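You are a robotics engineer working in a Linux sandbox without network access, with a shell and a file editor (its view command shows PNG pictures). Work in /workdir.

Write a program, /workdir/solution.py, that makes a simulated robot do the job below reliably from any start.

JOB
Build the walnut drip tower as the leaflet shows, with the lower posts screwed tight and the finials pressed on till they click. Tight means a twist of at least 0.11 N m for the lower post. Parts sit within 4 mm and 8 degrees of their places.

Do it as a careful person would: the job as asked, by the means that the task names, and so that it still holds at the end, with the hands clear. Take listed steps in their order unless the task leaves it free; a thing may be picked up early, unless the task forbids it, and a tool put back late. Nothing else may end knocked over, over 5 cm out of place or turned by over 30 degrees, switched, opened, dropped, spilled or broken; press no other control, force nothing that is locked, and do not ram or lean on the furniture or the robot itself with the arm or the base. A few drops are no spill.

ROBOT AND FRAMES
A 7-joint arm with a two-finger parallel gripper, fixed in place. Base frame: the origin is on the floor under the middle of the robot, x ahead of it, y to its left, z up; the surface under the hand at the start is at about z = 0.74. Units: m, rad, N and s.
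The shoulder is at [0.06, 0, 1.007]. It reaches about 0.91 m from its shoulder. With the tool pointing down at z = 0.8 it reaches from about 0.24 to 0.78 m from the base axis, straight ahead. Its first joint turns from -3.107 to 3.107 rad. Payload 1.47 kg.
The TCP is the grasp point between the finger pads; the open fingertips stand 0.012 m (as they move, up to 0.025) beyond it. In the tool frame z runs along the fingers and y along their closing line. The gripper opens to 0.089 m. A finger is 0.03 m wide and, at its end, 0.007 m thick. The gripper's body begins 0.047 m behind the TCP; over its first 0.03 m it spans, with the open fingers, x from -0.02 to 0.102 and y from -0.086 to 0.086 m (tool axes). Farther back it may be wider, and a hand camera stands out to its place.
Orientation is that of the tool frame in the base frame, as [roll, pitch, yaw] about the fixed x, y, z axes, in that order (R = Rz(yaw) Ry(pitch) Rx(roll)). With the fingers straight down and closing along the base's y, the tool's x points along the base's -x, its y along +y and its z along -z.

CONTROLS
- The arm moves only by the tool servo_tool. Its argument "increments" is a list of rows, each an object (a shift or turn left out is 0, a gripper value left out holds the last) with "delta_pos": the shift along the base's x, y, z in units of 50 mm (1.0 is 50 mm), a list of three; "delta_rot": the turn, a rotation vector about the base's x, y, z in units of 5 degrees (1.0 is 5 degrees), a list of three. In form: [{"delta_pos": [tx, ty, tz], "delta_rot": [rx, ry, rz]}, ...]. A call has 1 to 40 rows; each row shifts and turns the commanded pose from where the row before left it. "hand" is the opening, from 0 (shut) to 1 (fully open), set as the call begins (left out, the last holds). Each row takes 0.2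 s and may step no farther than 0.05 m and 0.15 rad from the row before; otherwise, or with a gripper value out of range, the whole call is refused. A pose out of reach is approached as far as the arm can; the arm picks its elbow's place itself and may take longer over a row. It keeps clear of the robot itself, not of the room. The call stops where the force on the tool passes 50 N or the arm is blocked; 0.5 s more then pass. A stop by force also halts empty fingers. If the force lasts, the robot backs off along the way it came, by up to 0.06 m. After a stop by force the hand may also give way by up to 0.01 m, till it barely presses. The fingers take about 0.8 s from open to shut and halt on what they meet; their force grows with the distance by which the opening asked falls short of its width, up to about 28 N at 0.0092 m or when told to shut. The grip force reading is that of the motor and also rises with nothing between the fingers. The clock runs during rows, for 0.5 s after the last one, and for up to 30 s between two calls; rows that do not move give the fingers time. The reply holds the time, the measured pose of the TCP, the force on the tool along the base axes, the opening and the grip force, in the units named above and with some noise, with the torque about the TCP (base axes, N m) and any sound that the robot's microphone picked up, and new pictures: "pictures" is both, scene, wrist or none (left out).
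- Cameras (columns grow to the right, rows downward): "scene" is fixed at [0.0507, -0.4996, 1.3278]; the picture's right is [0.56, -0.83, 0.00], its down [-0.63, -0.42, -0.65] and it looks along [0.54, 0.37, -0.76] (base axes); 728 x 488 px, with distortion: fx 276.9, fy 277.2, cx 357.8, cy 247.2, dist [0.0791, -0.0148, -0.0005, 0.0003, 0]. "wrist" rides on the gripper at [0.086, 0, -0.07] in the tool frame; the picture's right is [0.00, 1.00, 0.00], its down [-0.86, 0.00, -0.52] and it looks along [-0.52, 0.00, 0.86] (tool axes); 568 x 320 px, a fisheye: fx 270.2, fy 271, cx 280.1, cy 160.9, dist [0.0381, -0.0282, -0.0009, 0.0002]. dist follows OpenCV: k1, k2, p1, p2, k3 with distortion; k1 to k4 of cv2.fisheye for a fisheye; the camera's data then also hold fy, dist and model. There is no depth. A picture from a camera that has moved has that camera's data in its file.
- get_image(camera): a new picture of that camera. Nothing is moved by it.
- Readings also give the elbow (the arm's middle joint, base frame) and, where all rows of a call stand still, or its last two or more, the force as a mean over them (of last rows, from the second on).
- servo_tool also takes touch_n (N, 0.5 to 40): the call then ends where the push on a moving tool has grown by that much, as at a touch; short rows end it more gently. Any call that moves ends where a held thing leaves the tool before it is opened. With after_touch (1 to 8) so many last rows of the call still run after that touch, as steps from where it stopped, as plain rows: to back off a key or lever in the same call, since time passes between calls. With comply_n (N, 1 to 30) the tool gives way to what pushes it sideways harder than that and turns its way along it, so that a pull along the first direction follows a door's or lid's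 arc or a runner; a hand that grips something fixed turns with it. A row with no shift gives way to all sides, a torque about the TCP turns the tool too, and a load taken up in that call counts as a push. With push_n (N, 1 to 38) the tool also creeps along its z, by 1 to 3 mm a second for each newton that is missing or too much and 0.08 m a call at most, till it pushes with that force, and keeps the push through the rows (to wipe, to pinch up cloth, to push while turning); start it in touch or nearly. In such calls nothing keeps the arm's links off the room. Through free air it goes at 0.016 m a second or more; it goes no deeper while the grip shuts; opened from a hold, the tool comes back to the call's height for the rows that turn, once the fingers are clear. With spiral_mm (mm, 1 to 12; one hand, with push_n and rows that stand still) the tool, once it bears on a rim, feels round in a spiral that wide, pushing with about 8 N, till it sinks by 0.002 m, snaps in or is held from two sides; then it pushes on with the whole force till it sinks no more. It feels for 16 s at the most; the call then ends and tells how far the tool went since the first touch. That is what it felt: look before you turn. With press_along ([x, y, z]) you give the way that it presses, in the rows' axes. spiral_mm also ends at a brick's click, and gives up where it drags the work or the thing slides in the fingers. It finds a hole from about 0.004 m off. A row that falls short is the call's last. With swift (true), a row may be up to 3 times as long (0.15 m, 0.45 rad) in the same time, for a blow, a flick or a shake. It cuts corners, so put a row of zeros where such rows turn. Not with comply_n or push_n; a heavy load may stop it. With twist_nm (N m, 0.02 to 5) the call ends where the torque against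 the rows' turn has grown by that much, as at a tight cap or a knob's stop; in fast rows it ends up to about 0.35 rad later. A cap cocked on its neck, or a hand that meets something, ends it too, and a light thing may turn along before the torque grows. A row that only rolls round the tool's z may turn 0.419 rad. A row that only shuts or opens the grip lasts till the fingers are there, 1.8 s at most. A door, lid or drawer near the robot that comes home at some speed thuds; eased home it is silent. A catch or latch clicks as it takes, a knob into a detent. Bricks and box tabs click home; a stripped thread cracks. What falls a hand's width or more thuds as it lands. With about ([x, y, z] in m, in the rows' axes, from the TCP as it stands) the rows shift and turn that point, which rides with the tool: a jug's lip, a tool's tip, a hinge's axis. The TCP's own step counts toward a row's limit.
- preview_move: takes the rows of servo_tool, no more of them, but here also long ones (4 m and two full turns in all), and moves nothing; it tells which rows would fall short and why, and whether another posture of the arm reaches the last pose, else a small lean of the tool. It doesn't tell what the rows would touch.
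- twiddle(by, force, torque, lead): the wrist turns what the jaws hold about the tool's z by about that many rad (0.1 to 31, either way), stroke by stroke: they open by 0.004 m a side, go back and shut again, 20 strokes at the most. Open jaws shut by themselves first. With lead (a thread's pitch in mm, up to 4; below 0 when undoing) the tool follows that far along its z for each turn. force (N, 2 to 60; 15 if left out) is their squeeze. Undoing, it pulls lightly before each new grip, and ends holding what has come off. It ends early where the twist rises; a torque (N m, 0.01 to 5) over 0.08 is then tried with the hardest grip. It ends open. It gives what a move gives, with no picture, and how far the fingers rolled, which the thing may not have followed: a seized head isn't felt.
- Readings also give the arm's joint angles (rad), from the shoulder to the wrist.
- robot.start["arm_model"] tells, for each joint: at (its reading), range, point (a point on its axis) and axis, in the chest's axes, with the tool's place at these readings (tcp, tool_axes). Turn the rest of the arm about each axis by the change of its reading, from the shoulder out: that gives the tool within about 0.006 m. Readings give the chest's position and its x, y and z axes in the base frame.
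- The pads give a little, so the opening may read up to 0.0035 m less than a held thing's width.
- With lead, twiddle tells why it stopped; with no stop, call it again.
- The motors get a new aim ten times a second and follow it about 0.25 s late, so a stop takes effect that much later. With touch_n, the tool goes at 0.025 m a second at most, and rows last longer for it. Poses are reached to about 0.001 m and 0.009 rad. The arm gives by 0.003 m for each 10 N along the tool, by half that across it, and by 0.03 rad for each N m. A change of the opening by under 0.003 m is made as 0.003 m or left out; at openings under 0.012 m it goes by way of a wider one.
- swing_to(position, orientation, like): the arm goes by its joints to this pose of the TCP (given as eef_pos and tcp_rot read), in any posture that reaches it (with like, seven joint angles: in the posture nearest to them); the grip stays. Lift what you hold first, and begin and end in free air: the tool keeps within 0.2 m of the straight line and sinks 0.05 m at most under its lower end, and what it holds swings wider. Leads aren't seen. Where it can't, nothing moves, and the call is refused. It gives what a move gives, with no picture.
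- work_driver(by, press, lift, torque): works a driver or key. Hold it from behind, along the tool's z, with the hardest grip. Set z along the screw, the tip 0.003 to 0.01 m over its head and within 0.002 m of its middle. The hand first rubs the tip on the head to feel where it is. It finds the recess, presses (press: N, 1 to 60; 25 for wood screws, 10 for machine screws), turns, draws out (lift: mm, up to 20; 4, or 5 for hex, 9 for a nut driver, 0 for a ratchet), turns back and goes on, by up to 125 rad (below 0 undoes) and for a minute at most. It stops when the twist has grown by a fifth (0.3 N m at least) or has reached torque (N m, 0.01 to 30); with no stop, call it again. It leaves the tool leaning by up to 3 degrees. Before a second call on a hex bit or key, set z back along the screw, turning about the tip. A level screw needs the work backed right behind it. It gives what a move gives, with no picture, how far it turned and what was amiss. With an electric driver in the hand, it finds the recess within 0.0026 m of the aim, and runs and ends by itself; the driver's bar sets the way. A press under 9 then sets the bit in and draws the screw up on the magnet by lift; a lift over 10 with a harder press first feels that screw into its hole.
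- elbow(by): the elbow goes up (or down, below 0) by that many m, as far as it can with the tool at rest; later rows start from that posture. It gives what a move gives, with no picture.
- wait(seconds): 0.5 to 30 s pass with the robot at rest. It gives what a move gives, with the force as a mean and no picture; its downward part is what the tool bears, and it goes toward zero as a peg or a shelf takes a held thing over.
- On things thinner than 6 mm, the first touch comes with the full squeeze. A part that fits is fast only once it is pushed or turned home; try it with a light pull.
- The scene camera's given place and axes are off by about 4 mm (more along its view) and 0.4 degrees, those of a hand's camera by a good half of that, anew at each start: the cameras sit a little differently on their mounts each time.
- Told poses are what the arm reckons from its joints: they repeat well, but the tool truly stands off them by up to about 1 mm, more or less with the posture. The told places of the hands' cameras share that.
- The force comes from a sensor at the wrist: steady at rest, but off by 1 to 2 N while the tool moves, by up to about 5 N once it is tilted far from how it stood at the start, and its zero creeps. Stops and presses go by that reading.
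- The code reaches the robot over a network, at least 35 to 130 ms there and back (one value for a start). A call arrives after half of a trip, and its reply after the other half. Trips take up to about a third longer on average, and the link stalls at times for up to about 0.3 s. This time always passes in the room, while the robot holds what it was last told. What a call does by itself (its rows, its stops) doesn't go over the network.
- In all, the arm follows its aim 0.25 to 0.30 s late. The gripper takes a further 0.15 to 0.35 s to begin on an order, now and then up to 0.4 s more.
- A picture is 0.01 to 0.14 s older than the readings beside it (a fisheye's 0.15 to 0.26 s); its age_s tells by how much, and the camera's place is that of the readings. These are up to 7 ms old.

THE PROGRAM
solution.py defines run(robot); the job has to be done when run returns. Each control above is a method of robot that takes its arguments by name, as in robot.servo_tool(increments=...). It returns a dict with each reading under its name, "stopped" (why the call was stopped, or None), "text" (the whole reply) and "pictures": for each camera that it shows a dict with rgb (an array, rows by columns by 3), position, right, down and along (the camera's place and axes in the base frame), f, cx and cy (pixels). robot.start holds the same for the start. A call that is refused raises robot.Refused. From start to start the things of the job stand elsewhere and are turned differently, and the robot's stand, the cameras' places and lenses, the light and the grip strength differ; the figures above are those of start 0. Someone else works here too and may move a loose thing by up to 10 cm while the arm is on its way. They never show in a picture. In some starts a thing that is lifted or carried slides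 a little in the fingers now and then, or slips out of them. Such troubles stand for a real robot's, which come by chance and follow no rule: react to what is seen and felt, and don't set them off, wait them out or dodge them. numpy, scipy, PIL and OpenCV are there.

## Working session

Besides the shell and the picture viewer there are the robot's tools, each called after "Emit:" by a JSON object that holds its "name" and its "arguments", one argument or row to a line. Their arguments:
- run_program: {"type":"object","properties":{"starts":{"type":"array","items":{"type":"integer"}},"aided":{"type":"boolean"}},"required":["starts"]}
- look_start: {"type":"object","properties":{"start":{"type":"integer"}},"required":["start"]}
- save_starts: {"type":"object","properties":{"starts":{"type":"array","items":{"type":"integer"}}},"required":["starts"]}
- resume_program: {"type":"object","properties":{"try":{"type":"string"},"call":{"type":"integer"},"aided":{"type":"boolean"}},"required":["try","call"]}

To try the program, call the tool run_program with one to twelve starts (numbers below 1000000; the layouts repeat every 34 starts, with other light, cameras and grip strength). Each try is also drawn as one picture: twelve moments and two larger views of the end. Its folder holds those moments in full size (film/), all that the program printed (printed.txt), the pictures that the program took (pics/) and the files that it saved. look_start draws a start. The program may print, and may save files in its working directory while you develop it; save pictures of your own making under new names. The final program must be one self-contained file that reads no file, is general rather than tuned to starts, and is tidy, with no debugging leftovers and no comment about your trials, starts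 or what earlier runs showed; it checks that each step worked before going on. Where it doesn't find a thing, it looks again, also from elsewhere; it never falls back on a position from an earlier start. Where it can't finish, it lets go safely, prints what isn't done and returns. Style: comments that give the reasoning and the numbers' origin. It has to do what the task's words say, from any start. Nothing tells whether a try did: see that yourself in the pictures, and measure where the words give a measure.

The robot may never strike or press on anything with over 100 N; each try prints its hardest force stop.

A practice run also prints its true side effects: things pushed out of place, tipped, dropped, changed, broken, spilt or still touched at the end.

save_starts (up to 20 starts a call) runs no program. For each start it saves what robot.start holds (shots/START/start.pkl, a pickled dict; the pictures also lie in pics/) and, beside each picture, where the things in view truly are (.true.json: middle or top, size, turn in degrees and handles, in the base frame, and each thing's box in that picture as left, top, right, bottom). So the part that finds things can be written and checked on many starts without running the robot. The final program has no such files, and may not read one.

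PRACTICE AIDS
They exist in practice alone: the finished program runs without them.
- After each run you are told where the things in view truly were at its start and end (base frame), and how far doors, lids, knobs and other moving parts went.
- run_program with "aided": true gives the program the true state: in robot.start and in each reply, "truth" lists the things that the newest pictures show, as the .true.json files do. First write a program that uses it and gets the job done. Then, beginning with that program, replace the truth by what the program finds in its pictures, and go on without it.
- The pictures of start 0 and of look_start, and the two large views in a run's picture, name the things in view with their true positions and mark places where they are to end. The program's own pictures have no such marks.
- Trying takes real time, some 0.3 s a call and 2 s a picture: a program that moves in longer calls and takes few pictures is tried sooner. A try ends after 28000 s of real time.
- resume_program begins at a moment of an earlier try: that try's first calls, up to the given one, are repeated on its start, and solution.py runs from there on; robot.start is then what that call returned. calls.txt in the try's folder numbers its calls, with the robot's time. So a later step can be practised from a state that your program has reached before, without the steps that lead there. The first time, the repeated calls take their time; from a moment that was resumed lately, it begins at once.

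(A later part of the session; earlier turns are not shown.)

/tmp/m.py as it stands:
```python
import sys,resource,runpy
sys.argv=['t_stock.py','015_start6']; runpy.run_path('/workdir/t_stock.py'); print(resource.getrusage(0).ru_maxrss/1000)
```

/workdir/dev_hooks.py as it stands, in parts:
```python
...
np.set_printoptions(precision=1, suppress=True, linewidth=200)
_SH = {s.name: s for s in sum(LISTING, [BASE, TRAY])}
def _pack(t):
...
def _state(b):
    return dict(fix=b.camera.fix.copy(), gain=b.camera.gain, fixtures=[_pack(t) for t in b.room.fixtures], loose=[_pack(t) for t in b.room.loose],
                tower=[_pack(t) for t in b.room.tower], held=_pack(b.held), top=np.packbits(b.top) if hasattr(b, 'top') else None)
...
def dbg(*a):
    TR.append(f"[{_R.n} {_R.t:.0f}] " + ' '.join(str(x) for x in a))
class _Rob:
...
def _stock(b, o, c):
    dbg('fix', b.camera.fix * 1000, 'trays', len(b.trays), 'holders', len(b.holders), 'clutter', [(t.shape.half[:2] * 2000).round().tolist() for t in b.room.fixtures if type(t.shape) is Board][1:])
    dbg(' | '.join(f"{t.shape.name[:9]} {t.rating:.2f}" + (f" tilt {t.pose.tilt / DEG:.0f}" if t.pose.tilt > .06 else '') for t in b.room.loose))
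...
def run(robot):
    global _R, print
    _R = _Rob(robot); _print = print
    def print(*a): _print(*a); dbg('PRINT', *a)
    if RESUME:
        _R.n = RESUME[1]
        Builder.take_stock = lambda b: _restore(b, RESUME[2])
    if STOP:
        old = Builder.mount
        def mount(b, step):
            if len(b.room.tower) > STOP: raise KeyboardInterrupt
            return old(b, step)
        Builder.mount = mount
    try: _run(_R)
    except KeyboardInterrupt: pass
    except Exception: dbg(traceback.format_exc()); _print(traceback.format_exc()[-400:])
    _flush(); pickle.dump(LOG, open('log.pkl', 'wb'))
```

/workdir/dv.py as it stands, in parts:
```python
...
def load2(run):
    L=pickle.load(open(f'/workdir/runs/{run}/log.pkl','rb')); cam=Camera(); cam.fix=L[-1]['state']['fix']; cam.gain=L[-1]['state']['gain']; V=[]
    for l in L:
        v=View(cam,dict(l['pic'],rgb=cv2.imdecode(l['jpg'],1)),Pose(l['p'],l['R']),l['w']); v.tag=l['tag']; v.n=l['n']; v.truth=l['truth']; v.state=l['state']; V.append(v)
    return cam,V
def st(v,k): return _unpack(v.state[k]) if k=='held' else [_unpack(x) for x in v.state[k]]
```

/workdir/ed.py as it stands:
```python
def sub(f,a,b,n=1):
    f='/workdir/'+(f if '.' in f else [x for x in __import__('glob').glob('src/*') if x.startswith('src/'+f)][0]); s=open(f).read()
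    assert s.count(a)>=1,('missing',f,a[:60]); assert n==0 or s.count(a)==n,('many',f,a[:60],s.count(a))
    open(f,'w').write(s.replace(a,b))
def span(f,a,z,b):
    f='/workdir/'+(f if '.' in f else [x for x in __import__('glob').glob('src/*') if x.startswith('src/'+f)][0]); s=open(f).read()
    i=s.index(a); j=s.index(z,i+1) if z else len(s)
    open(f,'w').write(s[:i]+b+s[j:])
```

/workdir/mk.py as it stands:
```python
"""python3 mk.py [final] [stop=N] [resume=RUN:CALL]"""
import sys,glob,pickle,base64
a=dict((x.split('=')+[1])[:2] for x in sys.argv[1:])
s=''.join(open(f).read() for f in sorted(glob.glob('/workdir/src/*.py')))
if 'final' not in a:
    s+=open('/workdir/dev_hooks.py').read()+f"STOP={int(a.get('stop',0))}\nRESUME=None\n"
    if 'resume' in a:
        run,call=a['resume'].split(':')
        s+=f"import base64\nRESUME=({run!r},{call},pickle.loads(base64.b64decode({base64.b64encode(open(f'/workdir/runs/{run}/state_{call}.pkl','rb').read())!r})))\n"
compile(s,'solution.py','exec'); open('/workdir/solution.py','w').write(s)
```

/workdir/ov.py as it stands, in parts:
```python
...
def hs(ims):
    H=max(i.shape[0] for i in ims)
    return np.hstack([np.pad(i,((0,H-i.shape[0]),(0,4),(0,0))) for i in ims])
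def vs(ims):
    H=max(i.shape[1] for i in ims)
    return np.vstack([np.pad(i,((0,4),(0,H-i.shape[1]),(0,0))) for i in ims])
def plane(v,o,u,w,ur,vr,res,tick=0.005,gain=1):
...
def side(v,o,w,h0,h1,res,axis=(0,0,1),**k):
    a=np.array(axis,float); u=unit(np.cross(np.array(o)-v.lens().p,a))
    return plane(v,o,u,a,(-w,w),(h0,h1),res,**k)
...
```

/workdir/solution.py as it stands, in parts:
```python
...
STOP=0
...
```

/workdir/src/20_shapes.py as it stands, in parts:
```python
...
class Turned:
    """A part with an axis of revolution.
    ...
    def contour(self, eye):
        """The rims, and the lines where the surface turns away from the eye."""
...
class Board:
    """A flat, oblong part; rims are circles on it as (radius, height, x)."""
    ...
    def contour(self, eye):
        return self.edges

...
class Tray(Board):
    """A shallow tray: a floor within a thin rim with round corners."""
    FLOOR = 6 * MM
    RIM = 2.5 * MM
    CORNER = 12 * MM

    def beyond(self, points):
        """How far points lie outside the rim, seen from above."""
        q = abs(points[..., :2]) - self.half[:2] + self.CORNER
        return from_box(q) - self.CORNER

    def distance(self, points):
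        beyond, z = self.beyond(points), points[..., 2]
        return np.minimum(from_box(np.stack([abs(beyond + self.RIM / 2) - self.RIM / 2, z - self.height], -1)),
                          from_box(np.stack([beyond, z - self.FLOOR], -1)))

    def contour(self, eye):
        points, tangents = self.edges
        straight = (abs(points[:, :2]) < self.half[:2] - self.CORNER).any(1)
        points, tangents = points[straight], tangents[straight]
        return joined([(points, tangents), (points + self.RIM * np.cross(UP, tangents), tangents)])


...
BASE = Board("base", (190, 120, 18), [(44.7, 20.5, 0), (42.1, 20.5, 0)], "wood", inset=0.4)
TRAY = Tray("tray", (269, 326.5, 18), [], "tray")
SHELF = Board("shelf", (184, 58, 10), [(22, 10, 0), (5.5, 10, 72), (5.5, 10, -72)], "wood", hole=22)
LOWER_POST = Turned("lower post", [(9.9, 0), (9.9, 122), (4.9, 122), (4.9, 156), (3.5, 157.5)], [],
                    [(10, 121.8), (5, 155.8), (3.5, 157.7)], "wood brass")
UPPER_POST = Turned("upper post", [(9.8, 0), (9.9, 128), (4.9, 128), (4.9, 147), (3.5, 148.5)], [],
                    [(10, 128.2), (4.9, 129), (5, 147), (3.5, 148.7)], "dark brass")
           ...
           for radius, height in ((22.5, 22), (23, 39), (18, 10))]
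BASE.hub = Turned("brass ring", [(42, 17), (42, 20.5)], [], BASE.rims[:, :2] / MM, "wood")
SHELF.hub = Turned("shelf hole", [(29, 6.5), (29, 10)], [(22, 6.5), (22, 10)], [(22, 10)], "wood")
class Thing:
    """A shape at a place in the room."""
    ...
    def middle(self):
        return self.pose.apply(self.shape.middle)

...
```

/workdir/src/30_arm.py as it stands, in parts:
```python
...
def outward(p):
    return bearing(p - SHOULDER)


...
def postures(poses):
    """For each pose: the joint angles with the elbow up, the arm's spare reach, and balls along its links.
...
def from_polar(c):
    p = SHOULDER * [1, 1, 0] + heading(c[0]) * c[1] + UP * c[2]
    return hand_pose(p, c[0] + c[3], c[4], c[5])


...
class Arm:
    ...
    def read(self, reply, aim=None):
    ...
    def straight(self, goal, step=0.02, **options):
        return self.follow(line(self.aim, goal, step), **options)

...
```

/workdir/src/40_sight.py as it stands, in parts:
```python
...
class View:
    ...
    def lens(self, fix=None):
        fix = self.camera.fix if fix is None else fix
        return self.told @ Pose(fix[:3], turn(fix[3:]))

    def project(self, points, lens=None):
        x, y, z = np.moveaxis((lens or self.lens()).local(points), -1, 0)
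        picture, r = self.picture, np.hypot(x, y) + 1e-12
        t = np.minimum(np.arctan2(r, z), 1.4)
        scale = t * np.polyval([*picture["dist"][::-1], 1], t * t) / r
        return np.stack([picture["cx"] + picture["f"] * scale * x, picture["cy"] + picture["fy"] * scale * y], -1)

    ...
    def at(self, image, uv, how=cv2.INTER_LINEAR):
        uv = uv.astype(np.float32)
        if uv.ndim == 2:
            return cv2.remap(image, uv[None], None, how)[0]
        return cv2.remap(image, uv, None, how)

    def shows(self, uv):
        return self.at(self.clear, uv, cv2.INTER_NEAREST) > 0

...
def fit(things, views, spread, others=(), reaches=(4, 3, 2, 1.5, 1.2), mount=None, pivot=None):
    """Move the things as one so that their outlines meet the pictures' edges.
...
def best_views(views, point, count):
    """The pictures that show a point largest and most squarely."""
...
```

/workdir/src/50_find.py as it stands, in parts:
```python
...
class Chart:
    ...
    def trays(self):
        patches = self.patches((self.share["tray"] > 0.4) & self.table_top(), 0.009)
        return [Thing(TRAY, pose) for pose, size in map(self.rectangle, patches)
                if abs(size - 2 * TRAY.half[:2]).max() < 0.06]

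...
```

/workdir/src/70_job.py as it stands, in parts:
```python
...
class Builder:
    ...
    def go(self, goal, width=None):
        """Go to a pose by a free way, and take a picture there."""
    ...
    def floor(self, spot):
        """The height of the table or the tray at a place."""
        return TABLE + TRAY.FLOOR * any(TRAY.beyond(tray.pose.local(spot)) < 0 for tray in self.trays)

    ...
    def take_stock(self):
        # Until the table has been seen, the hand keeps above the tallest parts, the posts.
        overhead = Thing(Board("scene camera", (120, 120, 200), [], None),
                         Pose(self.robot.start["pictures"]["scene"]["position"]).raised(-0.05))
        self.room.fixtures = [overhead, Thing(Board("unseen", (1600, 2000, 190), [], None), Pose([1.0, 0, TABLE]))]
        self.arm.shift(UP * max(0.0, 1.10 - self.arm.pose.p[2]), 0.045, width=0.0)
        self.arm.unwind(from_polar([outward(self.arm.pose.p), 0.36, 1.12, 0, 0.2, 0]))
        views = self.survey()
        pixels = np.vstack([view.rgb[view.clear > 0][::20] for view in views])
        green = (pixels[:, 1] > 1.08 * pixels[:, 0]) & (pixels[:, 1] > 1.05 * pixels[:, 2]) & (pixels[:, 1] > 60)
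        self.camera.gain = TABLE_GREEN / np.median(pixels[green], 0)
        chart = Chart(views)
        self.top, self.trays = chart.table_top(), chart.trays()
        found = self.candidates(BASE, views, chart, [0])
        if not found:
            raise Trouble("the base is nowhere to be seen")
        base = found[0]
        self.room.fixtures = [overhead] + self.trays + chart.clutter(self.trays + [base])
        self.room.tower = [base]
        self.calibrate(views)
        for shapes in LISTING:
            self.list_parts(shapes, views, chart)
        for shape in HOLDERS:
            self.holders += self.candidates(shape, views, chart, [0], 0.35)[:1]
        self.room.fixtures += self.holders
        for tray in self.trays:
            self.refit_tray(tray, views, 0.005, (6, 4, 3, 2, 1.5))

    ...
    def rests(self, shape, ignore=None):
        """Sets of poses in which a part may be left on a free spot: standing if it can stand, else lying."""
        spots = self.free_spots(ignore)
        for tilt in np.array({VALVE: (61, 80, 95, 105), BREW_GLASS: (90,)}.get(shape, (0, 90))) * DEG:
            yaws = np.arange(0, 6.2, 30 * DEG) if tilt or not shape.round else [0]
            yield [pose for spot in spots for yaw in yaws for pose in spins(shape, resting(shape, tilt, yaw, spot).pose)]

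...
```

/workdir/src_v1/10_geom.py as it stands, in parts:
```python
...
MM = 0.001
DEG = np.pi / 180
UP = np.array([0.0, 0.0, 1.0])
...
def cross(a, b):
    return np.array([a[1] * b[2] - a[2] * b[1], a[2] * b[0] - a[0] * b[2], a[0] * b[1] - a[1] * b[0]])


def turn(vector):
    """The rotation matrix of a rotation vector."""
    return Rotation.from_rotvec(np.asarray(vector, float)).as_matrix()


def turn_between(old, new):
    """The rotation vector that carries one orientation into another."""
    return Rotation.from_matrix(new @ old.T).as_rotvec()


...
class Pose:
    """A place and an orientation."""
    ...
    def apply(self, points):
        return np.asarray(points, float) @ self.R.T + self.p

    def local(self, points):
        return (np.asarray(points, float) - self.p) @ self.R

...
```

View /workdir/v/a.png

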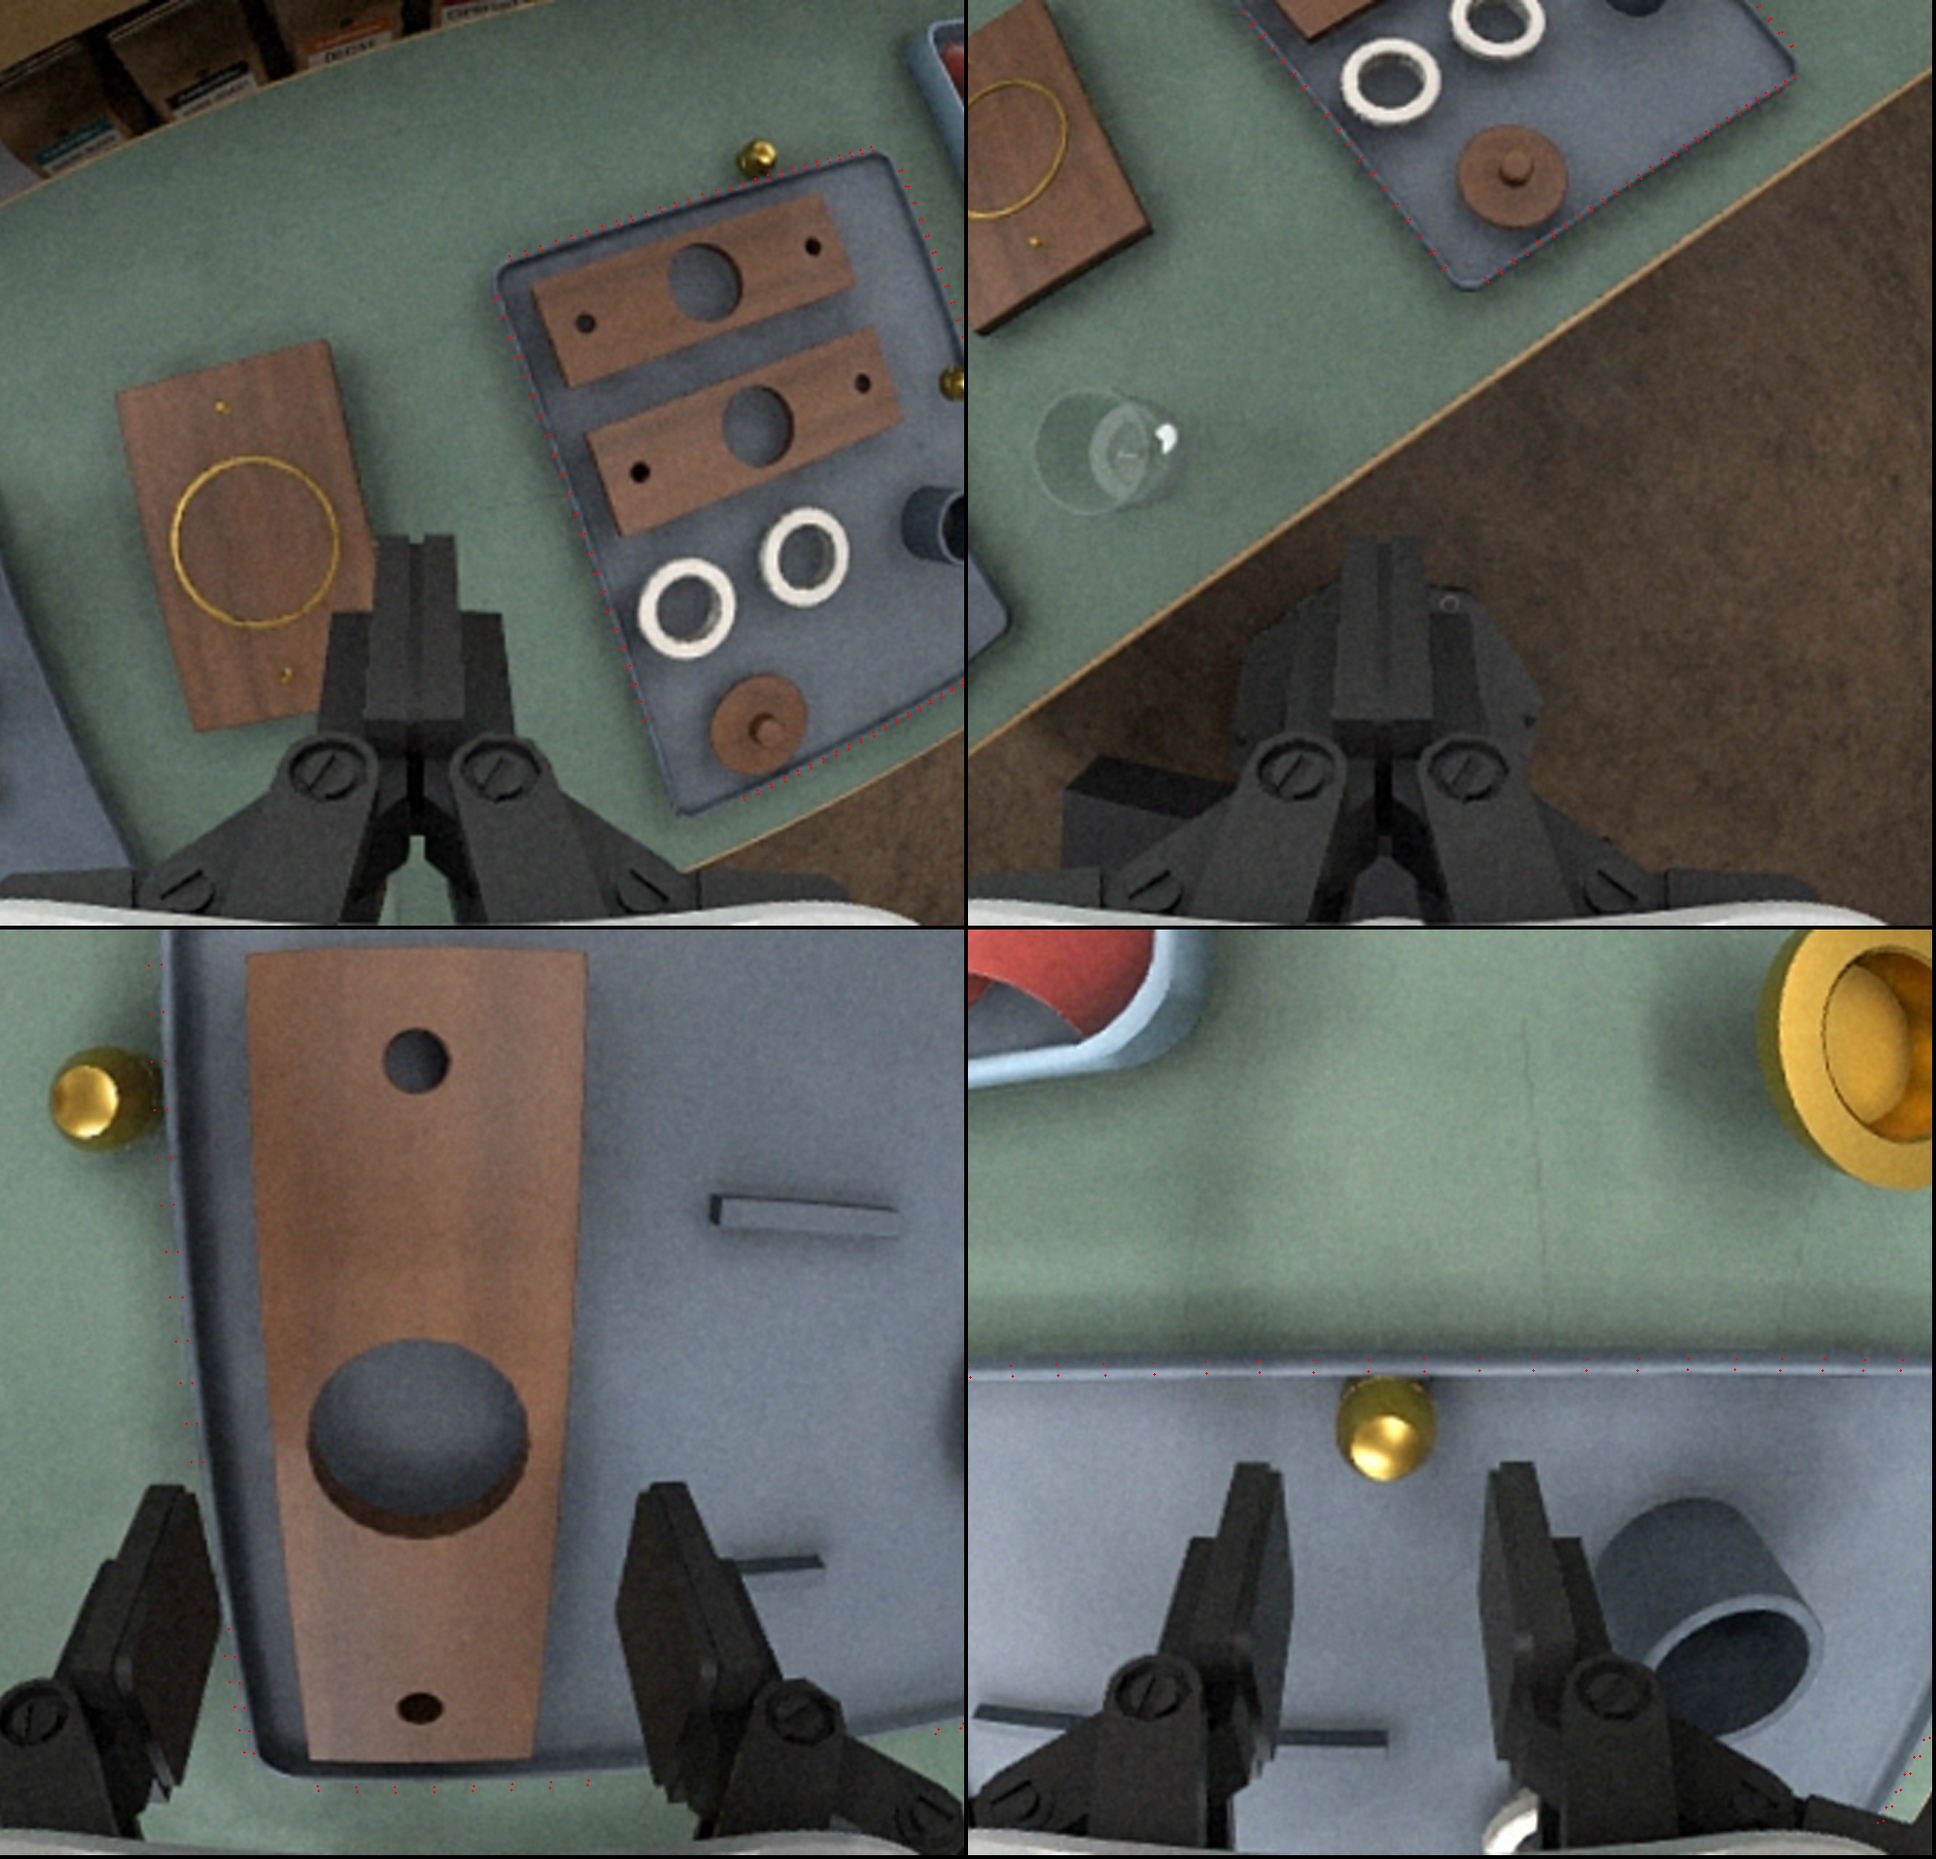

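```bash
cd /workdir; cat > /tmp/b.py <<'E'
exec(open('/workdir/ov.py').read())
for run in ('015_start6','015_start13'):
  cam,V=load2(run)
  for tr in st(V[-1],'fixtures')[1:3]:
    res=[]
    for ax,sg in product((0,1),(1,-1)):
        rows=[]
        for v in V:
            e=tr.pose.local(v.lens().p)
            if e[2]>.33: continue
            u=np.arange(-.014,.012,.0002); w=np.arange(-.11,.11,.002)
            P=np.zeros((len(w),len(u),3)); P[...,ax]=sg*(TRAY.half[ax]+u)[None]; P[...,1-ax]=w[:,None]; P[...,2]=.015
            uv=v.project(tr.pose.apply(P)); ok=v.shows(uv).all(1)&(np.linalg.norm(P[:,0]-e,axis=1)<.30)
            if ok.sum()<25: continue
            c=v.at(v.rgb.astype('f'),uv,cv2.INTER_CUBIC)[ok]; prof=np.median(c[...,2],0)
            d=-ndimage.gaussian_filter1d(prof,5,order=2); k=d[8:-8].argmax()+8
            if d[k]>.15: rows.append((TRAY.half[ax]+u[k],(TRAY.half[ax]+u[k]-sg*e[ax])/(e[2]-.015),v.n))
        if len(rows)<4: res.append(None); continue
        a=np.array(rows); A=np.c_[np.ones(len(a)),a[:,1]]; wt=np.ones(len(a))
        for _ in range(20):
            x=np.linalg.lstsq(A*wt[:,None],a[:,0]*wt,rcond=None)[0]; r=A@x-a[:,0]; wt=1/np.sqrt(1+(r/.0004)**2)
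        res.append((round(x[0]*1000,1),round(15+x[1]*1000,1),len(a),round(np.median(abs(r))*1000,1),round(np.ptp(a[:,1]),1)))
    print(run,[r and [float(x) for x in r] for r in res])
E
python3 /tmp/b.py
```

```text
015_start6 [[136.1, 15.4, 6.0, 0.1, 0.4], [131.0, 16.1, 16.0, 0.2, 2.3], [161.1, 16.4, 11.0, 0.2, 0.7], [166.1, 16.0, 8.0, 0.2, 1.1]]
015_start6 [[133.0, 16.3, 13.0, 0.2, 3.3], [134.1, 15.7, 10.0, 0.1, 1.1], [162.9, 16.0, 13.0, 0.1, 0.8], [163.5, 16.5, 5.0, 0.2, 0.7]]
015_start13 [[138.5, 16.9, 15.0, 0.1, 2.4], [128.8, 16.4, 13.0, 0.1, 0.9], [162.3, 16.5, 11.0, 0.1, 0.5], [164.2, 17.1, 8.0, 0.2, 1.2]]
015_start13 [[132.9, 16.4, 4.0, 0.1, 0.9], [134.5, 17.0, 14.0, 0.2, 2.5], [158.5, 16.8, 9.0, 0.1, 1.0], None]
```

```bash
cd /workdir; cat > /tmp/b.py <<'E'
exec(open('/workdir/ov.py').read())
cam,V=load2('015_start6')
F=st(V[-1],'fixtures'); tr=F[1]
v=[v for v in V if v.n==216][0]
print(tr.pose.local(v.lens().p), tr.pose.yaw/DEG, TRAY.half, tr.shape is TRAY)
pts,_=TRAY.contour(0); print(np.unique(pts.round(4)[:,1])[[0,1,2,-3,-2,-1]]*1000)
ims=[plane(v,tr.pose.apply([0,0,h]),tr.pose.R[:,0],tr.pose.R[:,1],(-.145,.145),(.14,.18),.0002,tick=.005) for h in (.016,.018)]
cv2.imwrite('v/a.png',vs(ims))
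E
python3 /tmp/b.py
```

```text
[0.05 0.12 0.16] -45.00000000000001 [0.13 0.16 0.01] True
[-165.7 -163.2 -146.9  146.9  163.2  165.7]
```

View /workdir/v/a.png

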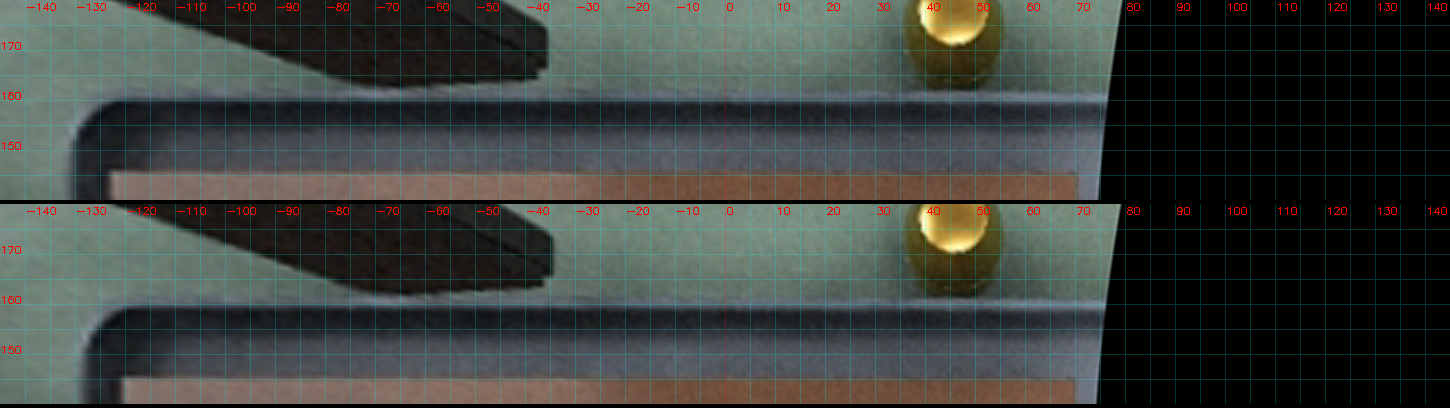

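```bash
cd /workdir; cat > /tmp/e.py <<'E'
from ed import *
sub('20','points + self.RIM * np.cross(UP, tangents)','points + self.RIM * np.cross(tangents, UP)')
sub('20','(269, 326.5, 18)','(270, 329.4, 16.5)')
sub('20','RIM = 2.5 * MM','RIM = 2.7 * MM')
E
python3 /tmp/e.py
cat > /tmp/b.py <<'E'
exec(open('/workdir/ov.py').read())
cam,V=load2('015_start6')
F=st(V[-1],'fixtures'); tr=F[1]; L=st(V[16],'loose')
S=[v for v in V if 'survey<take_stock' in v.tag]
for name,vv,sp,re in (('survey',S,.005,(6,4,3,2,1.5)),('close',[v for v in V if v.n in(231,232)],.003,(6,4,3,2,1.5)),('close',[v for v in V if v.n in(241,242)],.003,(6,4,3,2,1.5)),('close',[v for v in V if v.n in(215,216)],.003,(6,4,3,2,1.5)),('all',V[::2],.005,(6,4,3,2,1.5))):
    t0=time.time(); (m,),sup=fit([tr],vv,[sp,sp,0,0,0,4*sp],L,re); print(name,tr.pose.local(m.pose.p)*1000,(m.pose.yaw-tr.pose.yaw)/DEG,sup,time.time()-t0)
sh=[t for t in L if t.shape is SHELF]; sh=min(sh,key=lambda t:t.pose.p[0])
ims=[plane(v,sh.pose.p,sh.pose.R[:,0],sh.pose.R[:,1],(-.1,.1),(-.035,.035),.0003,tick=.005) for v in V if v.n in (97,216)]
p=[t for t in L if t.shape is LOWER_POST][0]; q=[t for t in L if t.shape is UPPER_POST][0]
im2=[side(v,[*t.pose.p[:2],.746],.025,-.01,.04,.0002,tick=.005) for t in (p,q) for v in best_views([v for v in V if v.n>205 or (t is p and v.n>48)],t.pose.p,3)]
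cv2.imwrite('v/a.png',vs([hs(ims),hs(im2)]))
E
python3 /tmp/b.py
```

```text
survey [ 2.08 -3.13  0.  ] -0.0886660728528372 0.6402277874745583 0.47084641456604004
close [ 0.51 -2.25  0.  ] -0.07953138494338352 0.6092110786461622 0.08603382110595703
close [ 0.23 -2.05  0.  ] -0.04326486956190365 0.6373328456233617 0.08026599884033203
close [ 2.45 -2.38  0.  ] -0.15025709203545817 0.587345297182432 0.08118581771850586
all [ 1.29 -1.99  0.  ] -0.13927873437177404 0.5746845590769277 2.1746513843536377
```

View /workdir/v/a.png

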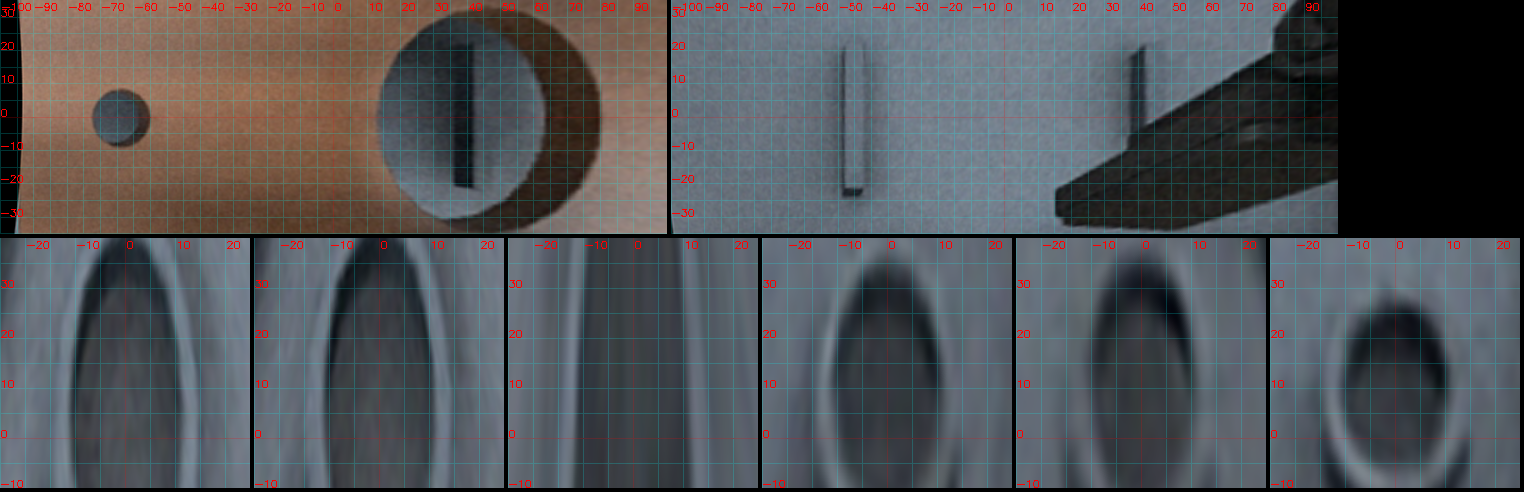

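```bash
cd /workdir; cat > /tmp/e.py <<'E'
from ed import *
sub('20','BASE.hub =','''# What the posts and the shelves rest in or on, on their trays.
COLLAR = Turned("collar", [(14, 0), (14, 12)], [(11, 0), (11, 12)], [(14, 12)], None)
RIBS = Board("ribs", (96, 44, 7), [], None)
BASE.hub =''')
sub('70','''        self.room.fixtures += self.holders
''','''        rests = {LOWER_POST: COLLAR, UPPER_POST: COLLAR, SHELF: RIBS}
        self.room.fixtures += self.holders + [
            Thing(rests[thing.shape], Pose([*thing.middle[:2], self.floor(thing.middle)], turn(UP * thing.pose.yaw)))
            for thing in self.room.loose if thing.shape in rests]
''')
E
python3 /tmp/e.py
python3 - <<'E'
s=open('/workdir/dev_hooks.py').read()
s=s.replace("[BASE, TRAY]","[BASE, TRAY, COLLAR, RIBS]")
s=s.replace("if type(t.shape) is Board][1:]","if t.shape.name == 'bin']")
s=s.replace("""    if STOP:
""","""    if STOP < 0:
        def stop(b):
            pickle.dump(_state(b), open('state_0.pkl', 'wb'))
            import resource; dbg('mem', resource.getrusage(0).ru_maxrss / 1000, 'cpu', time.process_time())
            a = outward(b.room.tower[0].middle) - 0.3
            for lean in (0.68,):
                for spare in (0.008, 0.004, 0.002, 0.0005):
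                    poses = [from_polar([a, r, 0.90, 0, lean, 0]) for r in np.arange(0.7, 0.92, 0.0002)]
                    pose = poses[np.flatnonzero(postures(poses).spare > spare)[-1]]
                    try: b.go(pose) if spare > 0.005 else b.arm.straight(pose, 0.003, rest=3)
                    except Trouble as t: dbg(t); break
                    dbg('reach', spare, (b.arm.pose.p - pose.p) * 1000, turn_between(pose.R, b.arm.pose.R) / DEG, np.array(b.arm.reply['joint angles']) * 10, postures([pose]).angles[0] * 10)
            raise KeyboardInterrupt
        Builder.clear_base = stop
    elif STOP:
""")
open('/workdir/dev_hooks.py','w').write(s)
E
python3 /tmp/m.py; python3 mk.py stop=-1
```

```text
015_start6 37 s [[270.0, 329.0], [270.0, 329.0], [212.0, 265.0], [120.0, 222.0]] [0.67, 0.62, 0.56] 18
    shelf 0.82 shelf 0.78 seat ri 0.71 seat ri 0.69 lid 0.63 carafe  0.76 shower  0.66 stone f 0.61 lower p 0.52!55 lower p 0.42 upper p 0.59 upper p 0.58 drip va 0.70 finial 0.54 finial 0.47 carafe 0.50 brew gl 0.50 water g 0.47
480.192
```

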